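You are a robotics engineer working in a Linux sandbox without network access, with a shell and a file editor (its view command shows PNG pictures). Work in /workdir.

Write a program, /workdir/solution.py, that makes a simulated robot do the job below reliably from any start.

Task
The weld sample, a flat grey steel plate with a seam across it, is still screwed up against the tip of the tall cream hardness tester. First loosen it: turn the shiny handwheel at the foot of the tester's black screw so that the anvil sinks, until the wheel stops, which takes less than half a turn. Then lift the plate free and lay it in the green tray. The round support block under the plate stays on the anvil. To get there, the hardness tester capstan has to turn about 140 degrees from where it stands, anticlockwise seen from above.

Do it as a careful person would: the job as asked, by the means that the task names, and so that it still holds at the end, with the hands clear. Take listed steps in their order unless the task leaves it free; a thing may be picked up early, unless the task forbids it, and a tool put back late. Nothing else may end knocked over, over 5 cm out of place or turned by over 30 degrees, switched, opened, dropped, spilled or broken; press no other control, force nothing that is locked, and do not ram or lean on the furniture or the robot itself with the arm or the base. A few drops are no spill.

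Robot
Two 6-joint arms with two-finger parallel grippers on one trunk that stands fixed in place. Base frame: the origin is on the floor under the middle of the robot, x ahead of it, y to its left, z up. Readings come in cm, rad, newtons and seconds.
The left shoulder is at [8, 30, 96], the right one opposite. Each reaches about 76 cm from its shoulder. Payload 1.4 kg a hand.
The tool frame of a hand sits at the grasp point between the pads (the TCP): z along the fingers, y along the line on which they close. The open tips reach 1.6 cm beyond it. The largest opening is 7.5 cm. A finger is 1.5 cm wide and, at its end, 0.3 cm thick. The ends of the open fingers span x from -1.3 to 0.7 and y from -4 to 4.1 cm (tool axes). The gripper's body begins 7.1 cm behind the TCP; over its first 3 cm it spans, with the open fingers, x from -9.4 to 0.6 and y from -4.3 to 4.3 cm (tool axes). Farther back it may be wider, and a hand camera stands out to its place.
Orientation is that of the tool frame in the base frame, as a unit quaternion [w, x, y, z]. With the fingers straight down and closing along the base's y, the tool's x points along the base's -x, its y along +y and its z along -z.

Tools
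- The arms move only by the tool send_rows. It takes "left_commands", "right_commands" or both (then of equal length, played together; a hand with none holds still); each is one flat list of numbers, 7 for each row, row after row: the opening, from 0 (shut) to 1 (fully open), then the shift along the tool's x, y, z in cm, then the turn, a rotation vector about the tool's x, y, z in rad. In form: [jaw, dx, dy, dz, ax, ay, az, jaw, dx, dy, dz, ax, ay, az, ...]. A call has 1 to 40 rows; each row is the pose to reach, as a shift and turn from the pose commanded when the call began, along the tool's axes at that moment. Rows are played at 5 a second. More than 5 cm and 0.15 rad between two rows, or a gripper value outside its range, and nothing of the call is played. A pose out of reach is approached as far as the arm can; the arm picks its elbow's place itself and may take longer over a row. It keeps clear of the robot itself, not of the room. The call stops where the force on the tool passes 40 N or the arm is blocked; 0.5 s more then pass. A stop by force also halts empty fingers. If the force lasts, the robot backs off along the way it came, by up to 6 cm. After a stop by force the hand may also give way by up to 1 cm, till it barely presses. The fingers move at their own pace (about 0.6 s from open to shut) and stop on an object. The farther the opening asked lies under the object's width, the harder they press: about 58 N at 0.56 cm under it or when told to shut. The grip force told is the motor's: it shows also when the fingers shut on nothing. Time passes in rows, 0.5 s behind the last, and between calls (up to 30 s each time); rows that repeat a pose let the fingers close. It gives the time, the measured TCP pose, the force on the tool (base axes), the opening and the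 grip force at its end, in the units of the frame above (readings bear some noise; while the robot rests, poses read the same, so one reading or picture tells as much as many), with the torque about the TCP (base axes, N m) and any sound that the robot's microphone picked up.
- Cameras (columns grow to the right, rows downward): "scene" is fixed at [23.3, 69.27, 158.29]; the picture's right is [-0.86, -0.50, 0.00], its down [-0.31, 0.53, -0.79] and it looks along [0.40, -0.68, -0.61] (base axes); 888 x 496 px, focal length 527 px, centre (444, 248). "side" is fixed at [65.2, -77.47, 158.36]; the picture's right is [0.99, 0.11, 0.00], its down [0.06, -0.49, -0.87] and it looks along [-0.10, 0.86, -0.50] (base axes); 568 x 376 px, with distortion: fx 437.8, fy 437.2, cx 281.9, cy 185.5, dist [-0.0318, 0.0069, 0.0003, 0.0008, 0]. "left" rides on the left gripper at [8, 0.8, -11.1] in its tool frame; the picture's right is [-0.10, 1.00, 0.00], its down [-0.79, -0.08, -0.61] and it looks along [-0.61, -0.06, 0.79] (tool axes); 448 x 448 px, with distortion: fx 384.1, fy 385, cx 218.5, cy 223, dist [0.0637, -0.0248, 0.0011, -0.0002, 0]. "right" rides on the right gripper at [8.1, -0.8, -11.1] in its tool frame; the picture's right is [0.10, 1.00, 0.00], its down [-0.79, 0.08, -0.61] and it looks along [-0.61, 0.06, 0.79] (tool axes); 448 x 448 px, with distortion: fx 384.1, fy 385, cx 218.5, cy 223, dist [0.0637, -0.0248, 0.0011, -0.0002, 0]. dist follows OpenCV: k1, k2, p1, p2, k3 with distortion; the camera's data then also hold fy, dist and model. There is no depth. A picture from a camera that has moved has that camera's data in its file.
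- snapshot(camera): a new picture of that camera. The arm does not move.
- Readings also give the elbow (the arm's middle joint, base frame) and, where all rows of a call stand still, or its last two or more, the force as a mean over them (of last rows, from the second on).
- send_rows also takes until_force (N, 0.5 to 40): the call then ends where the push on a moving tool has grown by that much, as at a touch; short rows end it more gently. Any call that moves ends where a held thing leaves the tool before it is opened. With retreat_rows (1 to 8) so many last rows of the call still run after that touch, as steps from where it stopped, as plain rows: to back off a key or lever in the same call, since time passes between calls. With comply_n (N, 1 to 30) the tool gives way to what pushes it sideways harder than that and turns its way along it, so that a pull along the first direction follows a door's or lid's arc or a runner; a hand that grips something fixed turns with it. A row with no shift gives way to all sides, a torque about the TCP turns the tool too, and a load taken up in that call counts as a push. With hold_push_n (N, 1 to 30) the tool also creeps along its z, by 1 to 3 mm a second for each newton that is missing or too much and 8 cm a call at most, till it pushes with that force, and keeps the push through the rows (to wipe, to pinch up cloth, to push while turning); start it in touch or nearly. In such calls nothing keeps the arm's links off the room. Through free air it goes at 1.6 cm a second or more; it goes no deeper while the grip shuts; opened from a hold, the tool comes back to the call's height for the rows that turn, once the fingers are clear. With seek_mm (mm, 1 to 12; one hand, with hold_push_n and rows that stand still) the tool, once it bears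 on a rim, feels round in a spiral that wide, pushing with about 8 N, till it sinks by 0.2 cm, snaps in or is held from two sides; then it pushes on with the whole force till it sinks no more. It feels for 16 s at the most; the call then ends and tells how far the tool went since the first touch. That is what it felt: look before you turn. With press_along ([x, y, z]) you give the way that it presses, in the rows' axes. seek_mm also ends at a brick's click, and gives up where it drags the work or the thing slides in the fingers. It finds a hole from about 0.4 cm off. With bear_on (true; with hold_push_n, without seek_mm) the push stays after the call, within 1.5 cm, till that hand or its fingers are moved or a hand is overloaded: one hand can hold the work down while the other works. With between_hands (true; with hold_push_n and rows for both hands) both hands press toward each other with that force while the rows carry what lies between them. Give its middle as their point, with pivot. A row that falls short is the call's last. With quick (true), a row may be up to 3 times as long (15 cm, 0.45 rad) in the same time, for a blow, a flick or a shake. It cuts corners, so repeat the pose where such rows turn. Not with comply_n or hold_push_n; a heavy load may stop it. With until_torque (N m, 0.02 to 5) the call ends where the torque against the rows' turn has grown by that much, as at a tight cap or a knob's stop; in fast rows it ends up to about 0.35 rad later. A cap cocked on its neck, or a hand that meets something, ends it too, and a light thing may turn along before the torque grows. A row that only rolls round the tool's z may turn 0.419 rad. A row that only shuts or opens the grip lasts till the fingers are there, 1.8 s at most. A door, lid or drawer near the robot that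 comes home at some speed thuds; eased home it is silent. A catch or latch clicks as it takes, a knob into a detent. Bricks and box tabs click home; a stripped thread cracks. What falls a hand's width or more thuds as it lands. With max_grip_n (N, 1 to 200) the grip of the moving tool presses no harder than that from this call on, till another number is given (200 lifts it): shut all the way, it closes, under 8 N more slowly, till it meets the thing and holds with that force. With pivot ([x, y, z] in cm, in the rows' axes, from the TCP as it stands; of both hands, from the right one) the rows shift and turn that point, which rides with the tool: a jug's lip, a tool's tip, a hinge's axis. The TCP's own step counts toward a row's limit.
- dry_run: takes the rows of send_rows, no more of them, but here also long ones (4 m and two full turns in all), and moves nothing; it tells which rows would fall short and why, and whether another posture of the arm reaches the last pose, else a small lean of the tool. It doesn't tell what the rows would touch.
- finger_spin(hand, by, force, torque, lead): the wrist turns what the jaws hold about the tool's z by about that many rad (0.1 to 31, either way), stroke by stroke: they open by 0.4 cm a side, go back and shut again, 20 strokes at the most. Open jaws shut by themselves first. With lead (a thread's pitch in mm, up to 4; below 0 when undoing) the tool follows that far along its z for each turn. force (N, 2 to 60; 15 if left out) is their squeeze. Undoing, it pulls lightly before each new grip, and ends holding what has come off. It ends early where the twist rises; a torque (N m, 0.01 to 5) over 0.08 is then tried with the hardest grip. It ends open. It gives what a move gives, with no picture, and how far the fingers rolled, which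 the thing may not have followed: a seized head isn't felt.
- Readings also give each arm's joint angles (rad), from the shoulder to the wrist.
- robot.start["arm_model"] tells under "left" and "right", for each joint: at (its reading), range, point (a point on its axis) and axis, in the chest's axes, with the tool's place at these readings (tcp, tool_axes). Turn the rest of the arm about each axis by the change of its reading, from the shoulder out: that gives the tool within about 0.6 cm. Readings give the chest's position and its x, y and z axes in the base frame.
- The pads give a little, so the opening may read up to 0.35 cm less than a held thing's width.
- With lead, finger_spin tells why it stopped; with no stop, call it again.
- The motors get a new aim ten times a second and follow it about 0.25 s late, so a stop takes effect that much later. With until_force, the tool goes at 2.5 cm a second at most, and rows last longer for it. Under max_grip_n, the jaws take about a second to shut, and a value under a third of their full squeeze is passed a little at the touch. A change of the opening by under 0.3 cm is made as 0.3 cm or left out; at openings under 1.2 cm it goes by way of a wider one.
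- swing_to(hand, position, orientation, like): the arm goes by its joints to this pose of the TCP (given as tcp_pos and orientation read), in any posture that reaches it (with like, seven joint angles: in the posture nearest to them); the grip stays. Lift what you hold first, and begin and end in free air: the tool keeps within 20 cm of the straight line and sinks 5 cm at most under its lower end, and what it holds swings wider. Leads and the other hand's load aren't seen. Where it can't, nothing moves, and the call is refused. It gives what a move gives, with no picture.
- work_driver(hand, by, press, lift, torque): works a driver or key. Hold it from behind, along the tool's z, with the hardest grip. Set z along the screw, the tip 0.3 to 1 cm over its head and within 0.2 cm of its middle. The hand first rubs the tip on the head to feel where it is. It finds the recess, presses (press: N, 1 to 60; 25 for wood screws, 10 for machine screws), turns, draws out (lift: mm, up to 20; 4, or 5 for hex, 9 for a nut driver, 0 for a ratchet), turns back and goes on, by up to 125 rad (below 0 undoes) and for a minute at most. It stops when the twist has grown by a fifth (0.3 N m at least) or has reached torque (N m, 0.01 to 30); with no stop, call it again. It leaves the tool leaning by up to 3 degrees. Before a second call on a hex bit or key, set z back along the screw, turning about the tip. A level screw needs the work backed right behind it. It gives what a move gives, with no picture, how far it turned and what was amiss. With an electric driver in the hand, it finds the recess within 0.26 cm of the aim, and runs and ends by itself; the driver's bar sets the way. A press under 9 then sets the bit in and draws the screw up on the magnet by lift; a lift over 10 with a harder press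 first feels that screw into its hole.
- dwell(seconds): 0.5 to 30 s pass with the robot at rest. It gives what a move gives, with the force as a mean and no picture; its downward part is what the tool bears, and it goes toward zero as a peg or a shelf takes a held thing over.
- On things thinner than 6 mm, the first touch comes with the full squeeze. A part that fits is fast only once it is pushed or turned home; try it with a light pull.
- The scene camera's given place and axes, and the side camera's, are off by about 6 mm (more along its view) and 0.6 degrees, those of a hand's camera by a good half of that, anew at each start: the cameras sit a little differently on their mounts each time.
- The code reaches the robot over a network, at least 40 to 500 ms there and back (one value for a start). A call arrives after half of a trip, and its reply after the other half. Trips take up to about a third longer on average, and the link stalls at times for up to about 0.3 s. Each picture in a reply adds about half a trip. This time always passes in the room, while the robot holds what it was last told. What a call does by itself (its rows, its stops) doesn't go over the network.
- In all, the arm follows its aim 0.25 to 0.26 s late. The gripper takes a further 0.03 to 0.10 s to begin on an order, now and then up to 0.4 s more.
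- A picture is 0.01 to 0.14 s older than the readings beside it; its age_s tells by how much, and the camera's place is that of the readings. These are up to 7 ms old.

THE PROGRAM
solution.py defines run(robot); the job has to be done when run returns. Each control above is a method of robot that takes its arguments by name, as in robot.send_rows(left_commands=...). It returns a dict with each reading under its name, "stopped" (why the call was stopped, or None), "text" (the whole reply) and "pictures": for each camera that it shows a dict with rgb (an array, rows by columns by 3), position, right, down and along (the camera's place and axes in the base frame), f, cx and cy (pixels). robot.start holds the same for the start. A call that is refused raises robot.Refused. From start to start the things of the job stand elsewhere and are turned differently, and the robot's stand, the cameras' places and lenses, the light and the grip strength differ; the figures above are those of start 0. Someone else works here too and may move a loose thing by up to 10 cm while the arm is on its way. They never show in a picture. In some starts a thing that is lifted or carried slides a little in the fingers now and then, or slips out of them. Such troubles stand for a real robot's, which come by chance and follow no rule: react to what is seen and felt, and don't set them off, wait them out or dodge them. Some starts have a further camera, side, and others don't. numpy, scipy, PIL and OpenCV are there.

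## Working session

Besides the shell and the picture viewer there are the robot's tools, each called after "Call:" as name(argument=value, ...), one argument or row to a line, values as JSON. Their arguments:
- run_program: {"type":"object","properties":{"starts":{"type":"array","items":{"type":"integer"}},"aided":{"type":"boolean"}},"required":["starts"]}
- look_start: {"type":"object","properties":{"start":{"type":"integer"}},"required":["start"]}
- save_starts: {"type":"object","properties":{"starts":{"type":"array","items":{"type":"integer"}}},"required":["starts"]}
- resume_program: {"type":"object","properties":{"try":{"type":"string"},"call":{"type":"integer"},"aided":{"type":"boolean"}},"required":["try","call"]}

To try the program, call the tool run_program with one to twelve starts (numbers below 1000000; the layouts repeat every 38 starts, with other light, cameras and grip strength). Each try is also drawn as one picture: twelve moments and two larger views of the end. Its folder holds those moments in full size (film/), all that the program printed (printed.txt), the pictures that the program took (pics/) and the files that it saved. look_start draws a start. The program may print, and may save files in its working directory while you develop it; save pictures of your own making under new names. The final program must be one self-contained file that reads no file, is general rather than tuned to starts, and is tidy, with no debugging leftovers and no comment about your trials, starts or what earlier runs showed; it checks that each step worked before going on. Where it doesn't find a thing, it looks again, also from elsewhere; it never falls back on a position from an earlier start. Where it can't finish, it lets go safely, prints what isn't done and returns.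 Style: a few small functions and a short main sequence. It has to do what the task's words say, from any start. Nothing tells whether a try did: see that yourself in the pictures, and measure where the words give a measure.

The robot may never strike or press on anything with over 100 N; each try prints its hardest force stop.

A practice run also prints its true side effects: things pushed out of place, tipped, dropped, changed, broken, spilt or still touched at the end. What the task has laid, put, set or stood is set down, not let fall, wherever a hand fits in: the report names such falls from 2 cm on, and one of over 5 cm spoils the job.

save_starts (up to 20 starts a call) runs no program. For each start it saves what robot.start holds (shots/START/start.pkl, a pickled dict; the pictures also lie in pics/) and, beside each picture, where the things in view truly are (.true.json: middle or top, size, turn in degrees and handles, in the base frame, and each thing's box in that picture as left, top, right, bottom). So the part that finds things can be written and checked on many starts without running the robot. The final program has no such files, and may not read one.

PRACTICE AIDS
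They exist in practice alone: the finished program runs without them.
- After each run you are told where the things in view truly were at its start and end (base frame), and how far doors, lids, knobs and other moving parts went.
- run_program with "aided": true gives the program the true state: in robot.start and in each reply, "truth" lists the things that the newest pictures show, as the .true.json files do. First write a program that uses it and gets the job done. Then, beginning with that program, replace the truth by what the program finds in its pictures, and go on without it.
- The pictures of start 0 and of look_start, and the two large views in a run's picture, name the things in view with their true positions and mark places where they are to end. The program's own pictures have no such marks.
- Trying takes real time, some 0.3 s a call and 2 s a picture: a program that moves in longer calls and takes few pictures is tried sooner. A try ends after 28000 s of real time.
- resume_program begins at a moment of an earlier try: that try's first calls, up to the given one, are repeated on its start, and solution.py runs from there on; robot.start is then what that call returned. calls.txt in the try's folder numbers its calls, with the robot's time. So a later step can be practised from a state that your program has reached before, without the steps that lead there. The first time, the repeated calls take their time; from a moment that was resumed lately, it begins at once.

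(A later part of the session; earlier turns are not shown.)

View /workdir/v/ends.png

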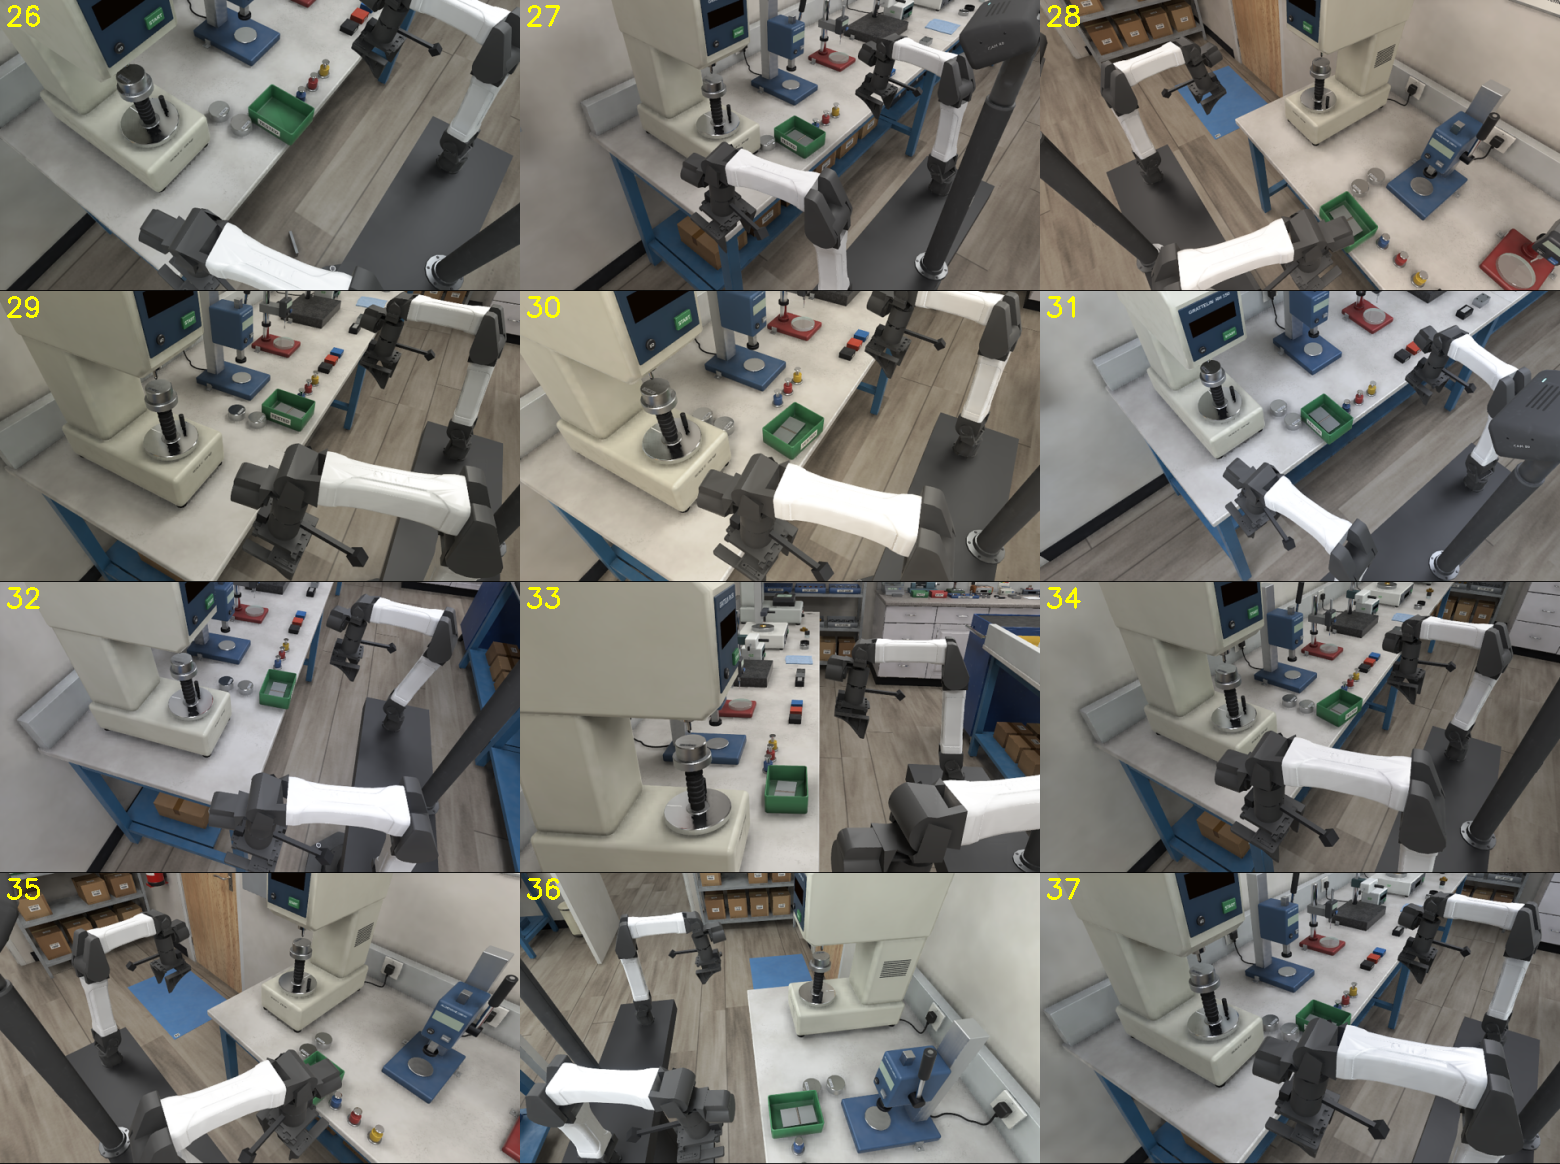

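Call:
run_program(
  starts=[418,440,430,432,428,431,419,423,427,438,442,436],
)

```text
start 418: the program ran to its end; ended at 172 s after 83 calls; force stops 0; side effects: none; picture: runs/049_start418/film.png
truly, at the start (base frame, cm): hardness tester capstan middle [79.1, 20.1, 100.2], turned to 140.4 degrees (shut 0.0, open 1260.0); weld sample middle [77.0, 20.0, 119.2], turned -180.0 degrees; tested tray inside top [59.8, -6.0, 86.4], turned -23.0 degrees; spring plunger middle [65.8, -33.0, 87.8], turned -90.0 degrees; yellow plunger pin middle [65.8, -33.0, 90.4], slid to -0.0 (shut 0.0, open 1.8); spring plunger middle [65.8, -26.0, 87.8], turned -90.0 degrees; red plunger pin middle [65.8, -26.0, 90.4], slid to -0.0 (shut 0.0, open 1.8); spring plunger middle [65.8, -19.0, 87.8], turned -90.0 degrees; blue plunger pin middle [65.8, -19.0, 90.4], slid to -0.0 (shut 0.0, open 1.8); tested tray middle [59.8, -6.0, 89.0], turned -23.0 degrees; hardness tester anvil middle [79.2, 20.0, 108.3], slid to 0.39 (shut 0.0, open 3.5)
truly, at the end (base frame, cm): hardness tester capstan middle [79.2, 19.9, 100.2], turned to -0.0 degrees (shut 0.0, open 1260.0); weld sample middle [60.0, -6.2, 87.2], turned 157.0 degrees; tested tray inside top [59.7, -6.1, 86.4], turned -23.0 degrees; yellow plunger pin middle [65.8, -33.0, 90.4], slid to -0.0 (shut 0.0, open 1.8); spring plunger middle [65.8, -33.0, 87.8], turned -90.0 degrees; red plunger pin middle [65.8, -26.0, 90.4], slid to -0.0 (shut 0.0, open 1.8); spring plunger middle [65.8, -26.0, 87.8], turned -90.0 degrees; rubber test block middle [61.2, -57.0, 87.2], turned -90.0 degrees; blue plunger pin middle [65.8, -19.0, 90.4], slid to -0.0 (shut 0.0, open 1.8); spring plunger middle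 [65.8, -19.0, 87.8], turned -90.0 degrees; rubber test block middle [61.2, -64.5, 87.2], turned -90.0 degrees; tested tray middle [59.7, -6.1, 89.0], turned -23.0 degrees
truly, parts that move: hardness tester capstan turns from 0 (shut) to 1260 (open) degrees: 140.4 at the start, -0 to 140.4 on the way, -0 at the end; yellow plunger pin slides from 0 (shut) to 18 (open) mm: -0 at the start, -0 to -0 on the way, -0 at the end; red plunger pin slides from 0 (shut) to 18 (open) mm: -0 at the start, -0 to -0 on the way, -0 at the end; blue plunger pin slides from 0 (shut) to 18 (open) mm: -0 at the start, -0 to -0 on the way, -0 at the end; hardness tester anvil slides from 0 (shut) to 35 (open) mm: 3.9 at the start, -0 to 3.9 on the way, -0 at the end; hardness tester indenter slides from 0 (shut) to 6 (open) mm: -0 at the start, -0 to -0 on the way, -0 at the end; hardness tester power button slides from 0 (shut) to 3 (open) mm: -0 at the start, -0 to -0 on the way, -0 at the end; hardness tester start button slides from 0 (shut) to 3 (open) mm: -0 at the start, -0 to -0 on the way, -0 at the end

start 440: the program ran to its end; ended at 189 s after 101 calls; force stops 0; side effects: none; picture: runs/049_start440/film.png
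truly, at the start (base frame, cm): hardness tester capstan middle [73.7, -38.2, 100.2], turned to 140.4 degrees (shut 0.0, open 1260.0); weld sample middle [72.1, -36.8, 119.2], turned 135.0 degrees; tested tray inside top [33.5, -54.0, 86.4], turned 134.0 degrees; hardness test block middle [45.6, -53.0, 87.5], turned -135.0 degrees; tested tray middle [33.5, -54.0, 89.0], turned 134.0 degrees; hardness test block middle [51.5, -59.0, 87.5], turned -135.0 degrees; spring plunger middle [26.1, -60.5, 87.8], turned -135.0 degrees; blue plunger pin middle [26.1, -60.5, 90.4], slid to -0.0 (shut 0.0, open 1.8); spring plunger middle [21.1, -65.4, 87.8], turned -135.0 degrees; red plunger pin middle [21.1, -65.4, 90.4], slid to -0.0 (shut 0.0, open 1.8); hardness tester anvil middle [73.7, -38.3, 108.3], slid to 0.39 (shut 0.0, open 3.5)
truly, at the end (base frame, cm): hardness tester capstan middle [73.6, -38.4, 100.2], turned to -0.0 degrees (shut 0.0, open 1260.0); weld sample middle [32.9, -54.2, 87.2], turned 133.0 degrees; tested tray inside top [33.3, -54.2, 86.4], turned 135.0 degrees; tested tray middle [33.3, -54.2, 89.0], turned 135.0 degrees; hardness test block middle [45.6, -53.0, 87.5], turned -135.0 degrees; blue plunger pin middle [26.1, -60.5, 90.4], slid to -0.0 (shut 0.0, open 1.8); spring plunger middle [26.1, -60.5, 87.8], turned -135.0 degrees; hardness test block middle [51.5, -59.0, 87.5], turned -135.0 degrees; red plunger pin middle [21.1, -65.4, 90.4], slid to -0.0 (shut 0.0, open 1.8); spring plunger middle [21.1, -65.4, 87.8], turned -135.0 degrees; yellow plunger pin middle [16.2, -70.4, 90.4], slid to -0.0 (shut 0.0, open 1.8); spring tester power button middle [42.8, -75.1, 107.5], slid to -0.0 (shut 0.0, open 0.3); hardness tester anvil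 middle [73.7, -38.3, 107.9], slid to -0.0 (shut 0.0, open 3.5); spring plunger middle [16.2, -70.4, 87.8], turned -135.0 degrees; spring tester zero button middle [39.9, -78.1, 107.8], slid to -0.0 (shut 0.0, open 0.3); hardness test block middle [73.7, -38.3, 116.5], turned 135.0 degrees
truly, parts that move: hardness tester capstan turns from 0 (shut) to 1260 (open) degrees: 140.4 at the start, -0 to 140.4 on the way, -0 at the end; blue plunger pin slides from 0 (shut) to 18 (open) mm: -0 at the start, -0 to -0 on the way, -0 at the end; red plunger pin slides from 0 (shut) to 18 (open) mm: -0 at the start, -0 to -0 on the way, -0 at the end; hardness tester anvil slides from 0 (shut) to 35 (open) mm: 3.9 at the start, -0 to 3.9 on the way, -0 at the end; yellow plunger pin slides from 0 (shut) to 18 (open) mm: -0 at the start, -0 to -0 on the way, -0 at the end; spring tester power button slides from 0 (shut) to 3 (open) mm: -0 at the start, -0 to -0 on the way, -0 at the end; spring tester zero button slides from 0 (shut) to 3 (open) mm: -0 at the start, -0 to -0 on the way, -0 at the end; hardness tester start button slides from 0 (shut) to 3 (open) mm: -0 at the start, -0 to -0 on the way, -0 at the end

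start 430: the program ran to its end; ended at 152 s after 88 calls; force stops 0; side effects: none; picture: runs/049_start430/film.png
truly, at the start (base frame, cm): hardness tester capstan middle [79.1, 20.1, 100.2], turned to 140.4 degrees (shut 0.0, open 1260.0); weld sample middle [77.0, 20.0, 119.2], turned -180.0 degrees; tested tray inside top [61.9, -14.8, 86.4], turned 179.0 degrees; spring plunger middle [61.2, -31.6, 87.8], turned -90.0 degrees; red plunger pin middle [61.2, -31.6, 90.4], slid to -0.0 (shut 0.0, open 1.8); spring plunger middle [61.2, -24.6, 87.8], turned -90.0 degrees; blue plunger pin middle [61.2, -24.6, 90.4], slid to -0.0 (shut 0.0, open 1.8); spring plunger middle [61.2, -38.6, 87.8], turned -90.0 degrees; yellow plunger pin middle [61.2, -38.6, 90.4], slid to -0.0 (shut 0.0, open 1.8); tested tray middle [61.9, -14.8, 89.0], turned 179.0 degrees; rubber test block middle [61.2, -57.0, 87.2], turned -90.0 degrees; hardness test block middle [69.7, -5.6, 87.5], turned -90.0 degrees
truly, at the end (base frame, cm): hardness tester capstan middle [79.2, 19.9, 100.2], turned to -0.0 degrees (shut 0.0, open 1260.0); weld sample middle [62.9, -15.5, 87.2], turned -178.0 degrees; tested tray inside top [61.7, -15.6, 86.4], turned -178.0 degrees; yellow plunger pin middle [61.2, -38.6, 90.4], slid to -0.0 (shut 0.0, open 1.8); red plunger pin middle [61.2, -31.6, 90.4], slid to -0.0 (shut 0.0, open 1.8); spring plunger middle [61.2, -38.6, 87.8], turned -90.0 degrees; spring plunger middle [61.2, -31.6, 87.8], turned -90.0 degrees; blue plunger pin middle [61.2, -24.6, 90.4], slid to -0.0 (shut 0.0, open 1.8); spring plunger middle [61.2, -24.6, 87.8], turned -90.0 degrees; tested tray middle [61.7, -15.6, 89.0], turned -178.0 degrees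; rubber test block middle [61.2, -57.0, 87.2], turned -90.0 degrees; rubber test block middle [61.2, -64.5, 87.2], turned -90.0 degrees
truly, parts that move: hardness tester capstan turns from 0 (shut) to 1260 (open) degrees: 140.4 at the start, -0 to 140.4 on the way, -0 at the end; red plunger pin slides from 0 (shut) to 18 (open) mm: -0 at the start, -0 to -0 on the way, -0 at the end; blue plunger pin slides from 0 (shut) to 18 (open) mm: -0 at the start, -0 to -0 on the way, -0 at the end; yellow plunger pin slides from 0 (shut) to 18 (open) mm: -0 at the start, -0 to -0 on the way, -0 at the end; hardness tester anvil slides from 0 (shut) to 35 (open) mm: 3.9 at the start, -0 to 3.9 on the way, -0 at the end; hardness tester power button slides from 0 (shut) to 3 (open) mm: -0 at the start, -0 to -0 on the way, -0 at the end; hardness tester indenter slides from 0 (shut) to 6 (open) mm: -0 at the start, -0 to -0 on the way, -0 at the end; hardness tester start button slides from 0 (shut) to 3 (open) mm: -0 at the start, -0 to -0 on the way, -0 at the end

start 432: the program ran to its end; ended at 172 s after 93 calls; force stops 1, the hardest at 40 N; side effects: none; picture: runs/049_start432/film.png
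truly, at the start (base frame, cm): hardness tester capstan middle [79.1, 20.1, 100.2], turned to 140.4 degrees (shut 0.0, open 1260.0); weld sample middle [77.0, 20.0, 119.2], turned -180.0 degrees; tested tray inside top [61.9, -20.2, 86.4], turned 179.0 degrees; spring plunger middle [61.2, -30.0, 87.8], turned -90.0 degrees; blue plunger pin middle [61.2, -30.0, 90.4], slid to -0.0 (shut 0.0, open 1.8); spring plunger middle [61.2, -37.0, 87.8], turned -90.0 degrees; red plunger pin middle [61.2, -37.0, 90.4], slid to -0.0 (shut 0.0, open 1.8); tested tray middle [61.9, -20.2, 89.0], turned 179.0 degrees; spring plunger middle [61.2, -44.0, 87.8], turned -90.0 degrees; yellow plunger pin middle [61.2, -44.0, 90.4], slid to -0.0 (shut 0.0, open 1.8); hardness test block middle [69.7, -11.0, 87.5], turned -90.0 degrees; hardness test block middle [78.2, -11.0, 87.5], turned -90.0 degrees
truly, at the end (base frame, cm): hardness tester capstan middle [79.2, 19.9, 100.2], turned to -0.0 degrees (shut 0.0, open 1260.0); weld sample middle [63.1, -20.2, 87.2], turned -177.0 degrees; tested tray inside top [61.8, -20.6, 86.4], turned -180.0 degrees; red plunger pin middle [61.2, -37.0, 90.4], slid to -0.0 (shut 0.0, open 1.8); blue plunger pin middle [61.2, -30.0, 90.4], slid to -0.0 (shut 0.0, open 1.8); yellow plunger pin middle [61.2, -44.0, 90.4], slid to -0.0 (shut 0.0, open 1.8); spring plunger middle [61.2, -37.0, 87.8], turned -90.0 degrees; spring plunger middle [61.2, -30.0, 87.8], turned -90.0 degrees; spring plunger middle [61.2, -44.0, 87.8], turned -90.0 degrees; tested tray middle [61.8, -20.6, 89.0], turned -180.0 degrees; rubber test block middle [61.2, -57.0, 87.2], turned -90.0 degrees; rubber test block middle [61.2, -64.5, 87.2], turned -90.0 degrees
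truly, parts that move: hardness tester capstan turns from 0 (shut) to 1260 (open) degrees: 140.4 at the start, -0 to 140.4 on the way, -0 at the end; blue plunger pin slides from 0 (shut) to 18 (open) mm: -0 at the start, -0 to -0 on the way, -0 at the end; red plunger pin slides from 0 (shut) to 18 (open) mm: -0 at the start, -0 to -0 on the way, -0 at the end; yellow plunger pin slides from 0 (shut) to 18 (open) mm: -0 at the start, -0 to -0 on the way, -0 at the end; hardness tester anvil slides from 0 (shut) to 35 (open) mm: 3.9 at the start, -0 to 3.9 on the way, -0 at the end; hardness tester power button slides from 0 (shut) to 3 (open) mm: -0 at the start, -0 to -0 on the way, -0 at the end; hardness tester indenter slides from 0 (shut) to 6 (open) mm: -0 at the start, -0 to -0 on the way, -0 at the end; hardness tester start button slides from 0 (shut) to 3 (open) mm: -0 at the start, -0 to -0 on the way, -0 at the end

start 428: the program ran to its end; ended at 172 s after 105 calls; force stops 0; side effects: none; picture: runs/049_start428/film.png
truly, at the start (base frame, cm): hardness tester capstan middle [74.1, 20.1, 100.2], turned to 140.4 degrees (shut 0.0, open 1260.0); weld sample middle [72.0, 20.0, 119.2], turned -180.0 degrees; tested tray inside top [53.6, -15.9, 86.4], turned 87.0 degrees; spring plunger middle [56.2, -27.6, 87.8], turned -90.0 degrees; blue plunger pin middle [56.2, -27.6, 90.4], slid to -0.0 (shut 0.0, open 1.8); spring plunger middle [56.2, -34.6, 87.8], turned -90.0 degrees; red plunger pin middle [56.2, -34.6, 90.4], slid to -0.0 (shut 0.0, open 1.8); tested tray middle [53.6, -15.9, 89.0], turned 87.0 degrees; spring plunger middle [56.2, -41.6, 87.8], turned -90.0 degrees; yellow plunger pin middle [56.2,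 -41.6, 90.4], slid to -0.0 (shut 0.0, open 1.8); rubber test block middle [56.2, -57.0, 87.2], turned -90.0 degrees; hardness test block middle [64.7, -8.6, 87.5], turned -90.0 degrees; rubber test block middle [56.2, -64.5, 87.2], turned -90.0 degrees; hardness test block middle [73.2, -8.6, 87.5], turned -90.0 degrees; hardness tester anvil middle [74.2, 20.0, 108.3], slid to 0.39 (shut 0.0, open 3.5); spring tester power button middle [78.4, -27.8, 107.5], slid to -0.0 (shut 0.0, open 0.3)
truly, at the end (base frame, cm): hardness tester capstan middle [74.2, 19.9, 100.2], turned to -0.0 degrees (shut 0.0, open 1260.0); weld sample middle [52.9, -16.1, 87.2], turned -124.0 degrees; tested tray inside top [53.2, -16.2, 86.4], turned 82.0 degrees; red plunger pin middle [56.2, -34.6, 90.4], slid to -0.0 (shut 0.0, open 1.8); yellow plunger pin middle [56.2, -41.6, 90.4], slid to -0.0 (shut 0.0, open 1.8); blue plunger pin middle [56.2, -27.6, 90.4], slid to -0.0 (shut 0.0, open 1.8); spring plunger middle [56.2, -34.6, 87.8], turned -90.0 degrees; spring plunger middle [56.2, -41.6, 87.8], turned -90.0 degrees; spring plunger middle [56.2, -27.6, 87.8], turned -90.0 degrees; tested tray middle [53.2, -16.2, 89.0], turned 82.0 degrees; rubber test block middle [56.2, -57.0, 87.2], turned -90.0 degrees; rubber test block middle [56.2, -64.5, 87.2], turned -90.0 degrees; hardness test block middle [64.8, -8.6, 87.5], turned -90.0 degrees; hardness tester anvil middle [74.2, 20.0, 107.9], slid to -0.0 (shut 0.0, open 3.5)
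truly, parts that move: hardness tester capstan turns from 0 (shut) to 1260 (open) degrees: 140.4 at the start, -0 to 140.4 on the way, -0 at the end; blue plunger pin slides from 0 (shut) to 18 (open) mm: -0 at the start, -0 to -0 on the way, -0 at the end; red plunger pin slides from 0 (shut) to 18 (open) mm: -0 at the start, -0 to -0 on the way, -0 at the end; yellow plunger pin slides from 0 (shut) to 18 (open) mm: -0 at the start, -0 to -0 on the way, -0 at the end; hardness tester anvil slides from 0 (shut) to 35 (open) mm: 3.9 at the start, -0 to 3.9 on the way, -0 at the end; spring tester power button slides from 0 (shut) to 3 (open) mm: -0 at the start, -0 to -0 on the way, -0 at the end; spring tester zero button slides from 0 (shut) to 3 (open) mm: -0 at the start, -0 to -0 on the way, -0 at the end; hardness tester indenter slides from 0 (shut) to 6 (open) mm: -0 at the start, -0 to -0 on the way, -0 at the end

start 431: the program ran to its end; ended at 205 s after 93 calls; force stops 1, the hardest at 40 N; side effects: none; picture: runs/049_start431/film.png
truly, at the start (base frame, cm): hardness tester capstan middle [79.1, 25.1, 100.2], turned to 140.4 degrees (shut 0.0, open 1260.0); weld sample middle [77.0, 25.0, 119.2], turned -180.0 degrees; tested tray inside top [61.9, -20.6, 86.4], turned 179.0 degrees; spring plunger middle [61.2, -30.4, 87.8], turned -90.0 degrees; blue plunger pin middle [61.2, -30.4, 90.4], slid to -0.0 (shut 0.0, open 1.8); spring plunger middle [61.2, -37.4, 87.8], turned -90.0 degrees; red plunger pin middle [61.2, -37.4, 90.4], slid to -0.0 (shut 0.0, open 1.8); tested tray middle [61.9, -20.6, 89.0], turned 179.0 degrees; spring plunger middle [61.2, -44.4, 87.8], turned -90.0 degrees; yellow plunger pin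 middle [61.2, -44.4, 90.4], slid to -0.0 (shut 0.0, open 1.8); rubber test block middle [61.2, -52.0, 87.2], turned -90.0 degrees; hardness test block middle [69.7, -11.4, 87.5], turned -90.0 degrees; rubber test block middle [61.2, -59.5, 87.2], turned -90.0 degrees; hardness test block middle [78.2, -11.4, 87.5], turned -90.0 degrees; rubber test block middle [61.2, -67.0, 87.2], turned -90.0 degrees; hardness tester anvil middle [79.2, 25.0, 108.3], slid to 0.39 (shut 0.0, open 3.5)
truly, at the end (base frame, cm): hardness tester capstan middle [79.2, 24.9, 100.2], turned to -0.0 degrees (shut 0.0, open 1260.0); weld sample middle [61.7, -21.3, 87.2], turned 179.0 degrees; tested tray inside top [61.9, -20.8, 86.4], turned 180.0 degrees; red plunger pin middle [61.2, -37.4, 90.4], slid to -0.0 (shut 0.0, open 1.8); blue plunger pin middle [61.2, -30.4, 90.4], slid to -0.0 (shut 0.0, open 1.8); yellow plunger pin middle [61.2, -44.4, 90.4], slid to -0.0 (shut 0.0, open 1.8); spring plunger middle [61.2, -37.4, 87.8], turned -90.0 degrees; spring plunger middle [61.2, -30.4, 87.8], turned -90.0 degrees; spring plunger middle [61.2, -44.4, 87.8], turned -90.0 degrees; rubber test block middle [61.2, -52.0, 87.2], turned -90.0 degrees; tested tray middle [61.9, -20.8, 89.0], turned 180.0 degrees; rubber test block middle [61.2, -59.5, 87.2], turned -90.0 degrees; rubber test block middle [61.2, -67.0, 87.2], turned -90.0 degrees
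truly, parts that move: hardness tester capstan turns from 0 (shut) to 1260 (open) degrees: 140.4 at the start, -0 to 140.4 on the way, -0 at the end; blue plunger pin slides from 0 (shut) to 18 (open) mm: -0 at the start, -0 to -0 on the way, -0 at the end; red plunger pin slides from 0 (shut) to 18 (open) mm: -0 at the start, -0 to -0 on the way, -0 at the end; yellow plunger pin slides from 0 (shut) to 18 (open) mm: -0 at the start, -0 to -0 on the way, -0 at the end; hardness tester anvil slides from 0 (shut) to 35 (open) mm: 3.9 at the start, -0 to 3.9 on the way, -0 at the end; hardness tester power button slides from 0 (shut) to 3 (open) mm: -0 at the start, -0 to -0 on the way, -0 at the end; hardness tester start button slides from 0 (shut) to 3 (open) mm: -0 at the start, -0 to -0 on the way, -0 at the end; hardness tester indenter slides from 0 (shut) to 6 (open) mm: -0 at the start, -0 to -0 on the way, -0 at the end

start 419: the program ran to its end; ended at 156 s after 85 calls; force stops 1, the hardest at 40 N; side effects: none; picture: runs/049_start419/film.png
truly, at the start (base frame, cm): hardness tester capstan middle [74.1, 5.1, 100.2], turned to 140.4 degrees (shut 0.0, open 1260.0); weld sample middle [72.0, 5.0, 119.2], turned -180.0 degrees; tested tray inside top [56.9, -39.2, 86.4], turned 179.0 degrees; tested tray middle [56.9, -39.2, 89.0], turned 179.0 degrees; hardness test block middle [64.7, -30.0, 87.5], turned -90.0 degrees; spring plunger middle [56.2, -49.0, 87.8], turned -90.0 degrees; blue plunger pin middle [56.2, -49.0, 90.4], slid to -0.0 (shut 0.0, open 1.8); spring plunger middle [56.2, -56.0, 87.8], turned -90.0 degrees; red plunger pin middle [56.2, -56.0, 90.4], slid to -0.0 (shut 0.0, open 1.8); hardness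 test block middle [73.2, -30.0, 87.5], turned -90.0 degrees; yellow plunger pin middle [56.2, -63.0, 90.4], slid to -0.0 (shut 0.0, open 1.8)
truly, at the end (base frame, cm): hardness tester capstan middle [74.2, 4.9, 100.2], turned to -0.0 degrees (shut 0.0, open 1260.0); weld sample middle [56.8, -39.9, 87.2], turned 178.0 degrees; tested tray inside top [56.8, -39.5, 86.4], turned 180.0 degrees; tested tray middle [56.8, -39.5, 89.0], turned 180.0 degrees; blue plunger pin middle [56.2, -49.0, 90.4], slid to -0.0 (shut 0.0, open 1.8); spring plunger middle [56.2, -49.0, 87.8], turned -90.0 degrees; red plunger pin middle [56.2, -56.0, 90.4], slid to -0.0 (shut 0.0, open 1.8); spring plunger middle [56.2, -56.0, 87.8], turned -90.0 degrees; hardness test block middle [64.7, -30.0, 87.5], turned -90.0 degrees; yellow plunger pin middle [56.2, -63.0, 90.4], slid to -0.0 (shut 0.0, open 1.8); hardness test block middle [73.2, -30.0, 87.5], turned -90.0 degrees
truly, parts that move: hardness tester capstan turns from 0 (shut) to 1260 (open) degrees: 140.4 at the start, -0 to 140.4 on the way, -0 at the end; blue plunger pin slides from 0 (shut) to 18 (open) mm: -0 at the start, -0 to -0 on the way, -0 at the end; red plunger pin slides from 0 (shut) to 18 (open) mm: -0 at the start, -0 to -0 on the way, -0 at the end; yellow plunger pin slides from 0 (shut) to 18 (open) mm: -0 at the start, -0 to -0 on the way, -0 at the end; hardness tester anvil slides from 0 (shut) to 35 (open) mm: 3.9 at the start, -0 to 3.9 on the way, -0 at the end; hardness tester indenter slides from 0 (shut) to 6 (open) mm: -0 at the start, -0 to -0 on the way, -0 at the end; hardness tester power button slides from 0 (shut) to 3 (open) mm: -0 at the start, -0 to -0 on the way, -0 at the end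; hardness tester start button slides from 0 (shut) to 3 (open) mm: -0 at the start, -0 to -0 on the way, -0 at the end

start 423: the program ran to its end; ended at 173 s after 88 calls; force stops 0; side effects: none; picture: runs/049_start423/film.png
truly, at the start (base frame, cm): hardness tester capstan middle [79.1, 20.1, 100.2], turned to 140.4 degrees (shut 0.0, open 1260.0); weld sample middle [77.0, 20.0, 119.2], turned -180.0 degrees; tested tray inside top [56.1, -13.7, 86.4], turned 90.0 degrees; spring plunger middle [61.2, -28.9, 87.8], turned -90.0 degrees; blue plunger pin middle [61.2, -28.9, 90.4], slid to -0.0 (shut 0.0, open 1.8); spring plunger middle [61.2, -35.9, 87.8], turned -90.0 degrees; red plunger pin middle [61.2, -35.9, 90.4], slid to -0.0 (shut 0.0, open 1.8); tested tray middle [56.1, -13.7, 89.0], turned 90.0 degrees; spring plunger middle [61.2, -42.9, 87.8], turned -90.0 degrees; yellow plunger pin middle [61.2, -42.9, 90.4], slid to -0.0 (shut 0.0, open 1.8); hardness test block middle [69.7, -9.9, 87.5], turned -90.0 degrees; rubber test block middle [61.2, -64.5, 87.2], turned -90.0 degrees; hardness test block middle [78.2, -9.9, 87.5], turned -90.0 degrees
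truly, at the end (base frame, cm): hardness tester capstan middle [79.2, 19.9, 100.2], turned to -0.0 degrees (shut 0.0, open 1260.0); weld sample middle [55.9, -13.5, 87.2], turned -92.0 degrees; tested tray inside top [55.5, -13.9, 86.4], turned 88.0 degrees; red plunger pin middle [61.2, -35.9, 90.4], slid to -0.0 (shut 0.0, open 1.8); yellow plunger pin middle [61.2, -42.9, 90.4], slid to -0.0 (shut 0.0, open 1.8); blue plunger pin middle [61.2, -28.9, 90.4], slid to -0.0 (shut 0.0, open 1.8); spring plunger middle [61.2, -35.9, 87.8], turned -90.0 degrees; spring plunger middle [61.2, -42.9, 87.8], turned -90.0 degrees; spring plunger middle [61.2, -28.9, 87.8], turned -90.0 degrees; tested tray middle [55.5, -13.9, 89.0], turned 88.0 degrees; rubber test block middle [61.2, -57.0, 87.2], turned -90.0 degrees; rubber test block middle [61.2, -64.5, 87.2], turned -90.0 degrees
truly, parts that move: hardness tester capstan turns from 0 (shut) to 1260 (open) degrees: 140.4 at the start, -0 to 140.4 on the way, -0 at the end; blue plunger pin slides from 0 (shut) to 18 (open) mm: -0 at the start, -0 to -0 on the way, -0 at the end; red plunger pin slides from 0 (shut) to 18 (open) mm: -0 at the start, -0 to -0 on the way, -0 at the end; yellow plunger pin slides from 0 (shut) to 18 (open) mm: -0 at the start, -0 to -0 on the way, -0 at the end; hardness tester anvil slides from 0 (shut) to 35 (open) mm: 3.9 at the start, -0 to 3.9 on the way, -0 at the end; hardness tester power button slides from 0 (shut) to 3 (open) mm: -0 at the start, -0 to -0 on the way, -0 at the end; hardness tester indenter slides from 0 (shut) to 6 (open) mm: -0 at the start, -0 to -0 on the way, -0 at the end; hardness tester start button slides from 0 (shut) to 3 (open) mm: -0 at the start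, -0 to -0 on the way, -0 at the end

start 427: the program ran to its end; ended at 147 s after 89 calls; force stops 0; side effects: none; picture: runs/049_start427/film.png
truly, at the start (base frame, cm): hardness tester capstan middle [79.1, 20.1, 100.2], turned to 140.4 degrees (shut 0.0, open 1260.0); weld sample middle [77.0, 20.0, 119.2], turned -180.0 degrees; tested tray inside top [61.9, -26.9, 86.4], turned 179.0 degrees; tested tray middle [61.9, -26.9, 89.0], turned 179.0 degrees; spring plunger middle [61.2, -36.7, 87.8], turned -90.0 degrees; blue plunger pin middle [61.2, -36.7, 90.4], slid to -0.0 (shut 0.0, open 1.8); spring plunger middle [61.2, -43.7, 87.8], turned -90.0 degrees; red plunger pin middle [61.2, -43.7, 90.4], slid to -0.0 (shut 0.0, open 1.8); spring plunger middle [61.2, -50.7, 87.8], turned -90.0 degrees; hardness test block middle [69.7, -17.7, 87.5], turned -90.0 degrees; hardness test block middle [78.2, -17.7, 87.5], turned -90.0 degrees
truly, at the end (base frame, cm): hardness tester capstan middle [79.2, 19.9, 100.2], turned to -0.0 degrees (shut 0.0, open 1260.0); weld sample middle [62.0, -27.1, 87.2], turned -179.0 degrees; tested tray inside top [61.9, -27.0, 86.4], turned 179.0 degrees; blue plunger pin middle [61.2, -36.7, 90.4], slid to -0.0 (shut 0.0, open 1.8); red plunger pin middle [61.2, -43.7, 90.4], slid to -0.0 (shut 0.0, open 1.8); spring plunger middle [61.2, -36.7, 87.8], turned -90.0 degrees; spring plunger middle [61.2, -43.7, 87.8], turned -90.0 degrees; tested tray middle [61.9, -27.0, 89.0], turned 179.0 degrees; yellow plunger pin middle [61.2, -50.7, 90.4], slid to -0.0 (shut 0.0, open 1.8); spring plunger middle [61.2, -50.7, 87.8], turned -90.0 degrees; rubber test block middle [61.2, -57.0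, 87.2], turned -90.0 degrees; rubber test block middle [61.2, -64.5, 87.2], turned -90.0 degrees; hardness test block middle [69.7, -17.7, 87.5], turned -90.0 degrees
truly, parts that move: hardness tester capstan turns from 0 (shut) to 1260 (open) degrees: 140.4 at the start, -0 to 140.4 on the way, -0 at the end; blue plunger pin slides from 0 (shut) to 18 (open) mm: -0 at the start, -0 to -0 on the way, -0 at the end; red plunger pin slides from 0 (shut) to 18 (open) mm: -0 at the start, -0 to -0 on the way, -0 at the end; hardness tester anvil slides from 0 (shut) to 35 (open) mm: 3.9 at the start, -0 to 3.9 on the way, -0 at the end; hardness tester indenter slides from 0 (shut) to 6 (open) mm: -0 at the start, -0 to -0 on the way, -0 at the end; hardness tester power button slides from 0 (shut) to 3 (open) mm: -0 at the start, -0 to -0 on the way, -0 at the end; hardness tester start button slides from 0 (shut) to 3 (open) mm: -0 at the start, -0 to -0 on the way, -0 at the end; yellow plunger pin slides from 0 (shut) to 18 (open) mm: -0 at the start, -0 to -0 on the way, -0 at the end

start 438: the program ran to its end; ended at 178 s after 109 calls; force stops 0; side effects: none; picture: runs/049_start438/film.png
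truly, at the start (base frame, cm): hardness tester capstan middle [74.1, 5.1, 100.2], turned to 140.4 degrees (shut 0.0, open 1260.0); weld sample middle [72.0, 5.0, 119.2], turned -180.0 degrees; tested tray inside top [56.9, -20.8, 86.4], turned 179.0 degrees; spring plunger middle [56.2, -30.6, 87.8], turned -90.0 degrees; blue plunger pin middle [56.2, -30.6, 90.4], slid to -0.0 (shut 0.0, open 1.8); spring plunger middle [56.2, -37.6, 87.8], turned -90.0 degrees; red plunger pin middle [56.2, -37.6, 90.4], slid to -0.0 (shut 0.0, open 1.8); tested tray middle [56.9, -20.8, 89.0], turned 179.0 degrees; spring plunger middle [56.2, -44.6, 87.8], turned -90.0 degrees; yellow plunger pin middle [56.2, -44.6, 90.4], slid to -0.0 (shut 0.0, open 1.8); hardness test block middle [64.7, -11.6, 87.5], turned -90.0 degrees; hardness test block middle [73.2, -11.6, 87.5], turned -90.0 degrees
truly, at the end (base frame, cm): hardness tester capstan middle [74.2, 4.9, 100.2], turned to -0.0 degrees (shut 0.0, open 1260.0); weld sample middle [56.5, -21.6, 87.2], turned -179.0 degrees; tested tray inside top [56.7, -21.4, 86.4], turned -178.0 degrees; red plunger pin middle [56.2, -37.6, 90.4], slid to -0.0 (shut 0.0, open 1.8); blue plunger pin middle [56.2, -30.6, 90.4], slid to -0.0 (shut 0.0, open 1.8); yellow plunger pin middle [56.2, -44.6, 90.4], slid to -0.0 (shut 0.0, open 1.8); spring plunger middle [56.2, -37.6, 87.8], turned -90.0 degrees; spring plunger middle [56.2, -30.6, 87.8], turned -90.0 degrees; spring plunger middle [56.2, -44.6, 87.8], turned -90.0 degrees; tested tray middle [56.7, -21.4, 89.0], turned -178.0 degrees; hardness test block middle [64.7, -11.6, 87.5], turned -90.0 degrees
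truly, parts that move: hardness tester capstan turns from 0 (shut) to 1260 (open) degrees: 140.4 at the start, -0 to 140.4 on the way, -0 at the end; blue plunger pin slides from 0 (shut) to 18 (open) mm: -0 at the start, -0 to -0 on the way, -0 at the end; red plunger pin slides from 0 (shut) to 18 (open) mm: -0 at the start, -0 to -0 on the way, -0 at the end; yellow plunger pin slides from 0 (shut) to 18 (open) mm: -0 at the start, -0 to -0 on the way, -0 at the end; hardness tester anvil slides from 0 (shut) to 35 (open) mm: 3.9 at the start, -0 to 3.9 on the way, -0 at the end; hardness tester power button slides from 0 (shut) to 3 (open) mm: -0 at the start, -0 to -0 on the way, -0 at the end; hardness tester start button slides from 0 (shut) to 3 (open) mm: -0 at the start, -0 to -0 on the way, -0 at the end; hardness tester indenter slides from 0 (shut) to 6 (open) mm: -0 at the start, -0 to -0 on the way, -0 at the end

start 442: the program ran to its end; ended at 172 s after 100 calls; force stops 0; side effects: none; picture: runs/049_start442/film.png
truly, at the start (base frame, cm): hardness tester capstan middle [74.1, 5.1, 100.2], turned to 140.4 degrees (shut 0.0, open 1260.0); weld sample middle [72.0, 5.0, 119.2], turned -180.0 degrees; tested tray inside top [60.0, -16.0, 86.4], turned -18.0 degrees; tested tray middle [60.0, -16.0, 89.0], turned -18.0 degrees; spring plunger middle [69.3, -34.0, 87.8], turned -90.0 degrees; blue plunger pin middle [69.3, -34.0, 90.4], slid to -0.0 (shut 0.0, open 1.8); spring plunger middle [69.3, -41.0, 87.8], turned -90.0 degrees; red plunger pin middle [69.3, -41.0, 90.4], slid to -0.0 (shut 0.0, open 1.8); spring plunger middle [69.3, -48.0, 87.8], turned -90.0 degrees; yellow plunger pin middle [69.3,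 -48.0, 90.4], slid to -0.0 (shut 0.0, open 1.8); hardness test block middle [77.8, -15.0, 87.5], turned -90.0 degrees; spring tester power button middle [78.4, -42.8, 107.5], slid to -0.0 (shut 0.0, open 0.3)
truly, at the end (base frame, cm): hardness tester capstan middle [74.2, 4.9, 100.2], turned to -0.0 degrees (shut 0.0, open 1260.0); weld sample middle [60.3, -16.8, 87.2], turned 162.0 degrees; tested tray inside top [59.7, -16.4, 86.4], turned -16.0 degrees; tested tray middle [59.7, -16.4, 89.0], turned -16.0 degrees; blue plunger pin middle [69.3, -34.0, 90.4], slid to -0.0 (shut 0.0, open 1.8); red plunger pin middle [69.3, -41.0, 90.4], slid to -0.0 (shut 0.0, open 1.8); spring plunger middle [69.3, -34.0, 87.8], turned -90.0 degrees; spring plunger middle [69.3, -41.0, 87.8], turned -90.0 degrees; yellow plunger pin middle [69.3, -48.0, 90.4], slid to -0.0 (shut 0.0, open 1.8); spring plunger middle [69.3, -48.0, 87.8], turned -90.0 degrees
truly, parts that move: hardness tester capstan turns from 0 (shut) to 1260 (open) degrees: 140.4 at the start, -0 to 140.4 on the way, -0 at the end; blue plunger pin slides from 0 (shut) to 18 (open) mm: -0 at the start, -0 to -0 on the way, -0 at the end; red plunger pin slides from 0 (shut) to 18 (open) mm: -0 at the start, -0 to -0 on the way, -0 at the end; yellow plunger pin slides from 0 (shut) to 18 (open) mm: -0 at the start, -0 to -0 on the way, -0 at the end; spring tester power button slides from 0 (shut) to 3 (open) mm: -0 at the start, -0 to -0 on the way, -0 at the end; hardness tester anvil slides from 0 (shut) to 35 (open) mm: 3.9 at the start, -0 to 3.9 on the way, -0 at the end; hardness tester indenter slides from 0 (shut) to 6 (open) mm: -0 at the start, -0 to -0 on the way, -0 at the end; hardness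 tester power button slides from 0 (shut) to 3 (open) mm: -0 at the start, -0 to -0 on the way, -0 at the end

start 436: the program ran to its end; ended at 242 s after 142 calls; force stops 0; side effects: none; picture: runs/049_start436/film.png
truly, at the start (base frame, cm): hardness tester capstan middle [74.1, 5.1, 100.2], turned to 140.4 degrees (shut 0.0, open 1260.0); weld sample middle [72.0, 5.0, 119.2], turned -180.0 degrees; tested tray inside top [53.5, -24.2, 86.4], turned 179.0 degrees; spring plunger middle [52.8, -34.0, 87.8], turned -90.0 degrees; blue plunger pin middle [52.8, -34.0, 90.4], slid to -0.0 (shut 0.0, open 1.8); tested tray middle [53.5, -24.2, 89.0], turned 179.0 degrees; spring plunger middle [52.8, -41.0, 87.8], turned -90.0 degrees; red plunger pin middle [52.8, -41.0, 90.4], slid to -0.0 (shut 0.0, open 1.8); spring plunger middle [52.8, -48.0, 87.8], turned -90.0 degrees; yellow plunger pin middle [52.8, -48.0, 90.4], slid to -0.0 (shut 0.0, open 1.8); hardness test block middle [61.3, -15.0, 87.5], turned -90.0 degrees; hardness test block middle [69.8, -15.0, 87.5], turned -90.0 degrees
truly, at the end (base frame, cm): hardness tester capstan middle [74.2, 4.9, 100.2], turned to -0.0 degrees (shut 0.0, open 1260.0); weld sample middle [53.5, -23.9, 87.2], turned 179.0 degrees; tested tray inside top [53.5, -24.2, 86.4], turned 179.0 degrees; blue plunger pin middle [52.8, -34.0, 90.4], slid to -0.0 (shut 0.0, open 1.8); red plunger pin middle [52.8, -41.0, 90.4], slid to -0.0 (shut 0.0, open 1.8); spring plunger middle [52.8, -34.0, 87.8], turned -90.0 degrees; spring plunger middle [52.8, -41.0, 87.8], turned -90.0 degrees; yellow plunger pin middle [52.8, -48.0, 90.4], slid to -0.0 (shut 0.0, open 1.8); spring plunger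 middle [52.8, -48.0, 87.8], turned -90.0 degrees; tested tray middle [53.5, -24.2, 89.0], turned 179.0 degrees
truly, parts that move: hardness tester capstan turns from 0 (shut) to 1260 (open) degrees: 140.4 at the start, -0 to 140.4 on the way, -0 at the end; blue plunger pin slides from 0 (shut) to 18 (open) mm: -0 at the start, -0 to -0 on the way, -0 at the end; red plunger pin slides from 0 (shut) to 18 (open) mm: -0 at the start, -0 to -0 on the way, -0 at the end; yellow plunger pin slides from 0 (shut) to 18 (open) mm: -0 at the start, -0 to -0 on the way, -0 at the end; hardness tester anvil slides from 0 (shut) to 35 (open) mm: 3.9 at the start, -0 to 3.9 on the way, -0 at the end; hardness tester power button slides from 0 (shut) to 3 (open) mm: -0 at the start, -0 to -0 on the way, -0 at the end; hardness tester indenter slides from 0 (shut) to 6 (open) mm: -0 at the start, -0 to -0 on the way, -0 at the end; hardness tester start button slides from 0 (shut) to 3 (open) mm: -0 at the start, -0 to -0 on the way, -0 at the end
```

```bash
cd /workdir; for d in runs/049_*; do echo "$d: printed=[$(cat $d/printed.txt)] calls=$(wc -l < $d/calls.txt) pics: $(ls $d/pics/*.png | sed -e 's/.*_//' -e 's/.png//' | cut -c1-2 | tr '\n' ' ' | sed -e 's/le/L/g' -e 's/ri/R/g' -e 's/sc/S/g' -e 's/si/D/g' -e 's/ //g')"; done
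python - <<'E'
import cv2,numpy as np,glob
ims=[]
for d in sorted(glob.glob('runs/049_start*')):
    f=sorted(glob.glob(d+'/film/*.png'))[-1]
    im=cv2.imread(f)[21:379];im=cv2.resize(im,(480,268),interpolation=cv2.INTER_AREA)
    cv2.putText(im,d[-3:],(5,25),0,0.9,(0,255,255),2);ims.append(im)
cv2.imwrite('v/ends2.png',np.vstack([np.hstack(ims[i:i+3]) for i in range(0,12,3)]))
# timeline of calls after the wheel for the longer runs: duration of each call, p = picture
for d in ['046_start28','046_start27','046_start29','046_start30','048_start32','048_start33','049_start428','049_start436','049_start438','049_start440','049_start442']:
    L=[l.split() for l in open(f'runs/{d}/calls.txt')];t=[float(l[1]) for l in L]
    s=['p' if l[3]=='snapshot' else '%.0f'%(t[i]-t[i-1]) for i,l in enumerate(L) if i>=44]
    print(d,' '.join(s))
E
```

```text
runs/049_start418: printed=[] calls=83 pics: LRSDSSLLLLLLLLLSLLSLLLL
runs/049_start419: printed=[] calls=85 pics: LRSDSSLLLLLLLLLSLLSRRRR
runs/049_start423: printed=[] calls=88 pics: LRSDSSLLLLLLLLLSLLSRRRRR
runs/049_start427: printed=[] calls=89 pics: LRSDSSLLLLLLLLLSLLSRRRR
runs/049_start428: printed=[] calls=105 pics: LRSDSSLLLLLLLLLSLLSRRRRRRSRRRR
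runs/049_start430: printed=[] calls=88 pics: LRSDSSLLLLLLLLLSLLSRRRR
runs/049_start431: printed=[] calls=93 pics: LRSDSSLLLLLLLLLSLLRRSRRRR
runs/049_start432: printed=[] calls=93 pics: LRSDSSLLLLLLLLLSLLSRRRR
runs/049_start436: printed=[] calls=142 pics: LRSDSSLLLLLLLLLSLLSRRRRRRRSRRRRRRRSRRRR
runs/049_start438: printed=[] calls=109 pics: LRSDSSLLLLLLLLLSDLLSDRRRRRRSDRRRRR
runs/049_start440: printed=[] calls=101 pics: LRSDSSRRRRRRRRRRRRRSRRSRRRR
runs/049_start442: printed=[] calls=100 pics: LRSDSSLLLLLLLLLSLLSRRRRRR
046_start28 1 1 1 1 2 9 1 1 4 4 p 8 1 p 2 p 1 1 2 2 7 p 6 1 1 1 1 1 1 1 1 2 1 4 p 1 2
046_start27 1 1 1 1 1 2 2 10 1 1 4 4 p 9 2 1 1 p 2 p 2 1 1 1 3 2 4 3 2 1 2 3 p 3 2 p 2 p 2 p 2 p 3 p 9 2 p 2 1 p 2 1 1 1 3 2 4 3 2 1 1 3 p 3 2 p 2 p 2 p 2 p 3 p 9 2 p 2 1 p 2 1 1 1 3 2 7 p 7 2 1 1 1 1 2 1 2 1 2 p 2 3
046_start29 1 1 1 2 1 1 2 9 1 2 4 4 p 8 2 1 1 p 2 1 1 1 p 3 1 1 1 p 2 p 1 1 1 1 2 2 3 2 1 1 2 3 p 3 2 p 2 p 2 p 3 p 9 2 p 2 p 1 1 1 1 2 2 6 p 6 1 1 2 1 2 1 1 2 1 2 1 2 p 1 3
046_start30 1 1 2 2 9 2 1 4 4 p 9 2 1 1 p 4 1 5 2 p 2 p 2 p 3 28 p 2 p 2 p 2 p 8 2 p 2 p 3 1 1 1 3 2 8 p 7 2 2 2 3 2 2 1 3 p 4 1
048_start32 1 1 1 1 1 1 1 1 1 1 2 9 1 2 4 4 p 9 2 1 p 2 1 p 4 p 2 1 p 1 1 1 2 2 7 p 6 2 1 1 1 2 2 3 1 4 p 3 1
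048_start33 1 1 1 2 1 2 9 1 1 4 4 p 9 2 1 p 4 1 p 2 1 p 3 1 1 1 3 2 4 3 2 1 1 4 p 3 2 p 2 p 2 p 2 p 3 p 9 2 p 2 p 3 1 1 1 2 2 8 p 2 p 7 2 2 2 1 2 2 2 3 1 4 p 1 3
049_start428 1 1 1 2 9 1 1 4 4 p 8 1 1 p 1 p 1 1 1 1 2 1 3 2 1 1 1 3 p 2 2 p 2 p 2 p 3 p 8 1 p 1 1 p 1 1 1 1 2 2 7 p 2 2 1 1 1 3 p 1 2
049_start436 1 1 1 2 9 1 1 4 4 p 9 2 1 p 2 1 p 1 1 1 1 2 2 3 2 1 1 1 3 p 3 2 p 2 p 2 p 2 p 3 p 9 2 p 2 p 1 1 1 1 2 2 3 2 1 1 1 3 p 3 2 p 2 p 2 p 2 p 3 p 9 2 p 2 p 1 1 1 1 2 2 6 p 6 1 1 1 1 1 1 1 1 2 1 2 p 1 3
049_start438 1 1 1 1 2 9 1 1 4 4 p p 8 2 1 p 2 1 p 4 1 4 2 p 1 p 1 p 1 p 3 p p 9 1 1 p 1 p 1 1 1 1 2 2 7 p 2 p 6 1 1 1 2 1 1 1 1 1 2 1 2 p 1 2
049_start440 4 2 3 2 3 p 3 p p 8 p 2 1 p 1 1 1 1 1 1 1 1 1 2 2 9 2 4 4 p 8 2 p 2 1 p 1 1 2 2 8 p 6 1 2 1 1 1 1 1 2 2 1 2 p 3 1
049_start442 1 1 1 2 2 9 1 1 4 4 p 8 2 1 1 1 p 3 1 1 p 1 1 1 1 p 1 1 1 2 2 6 p 2 p 6 2 1 1 1 1 1 1 1 2 1 1 1 2 1 2 1 2 p 1 3
```

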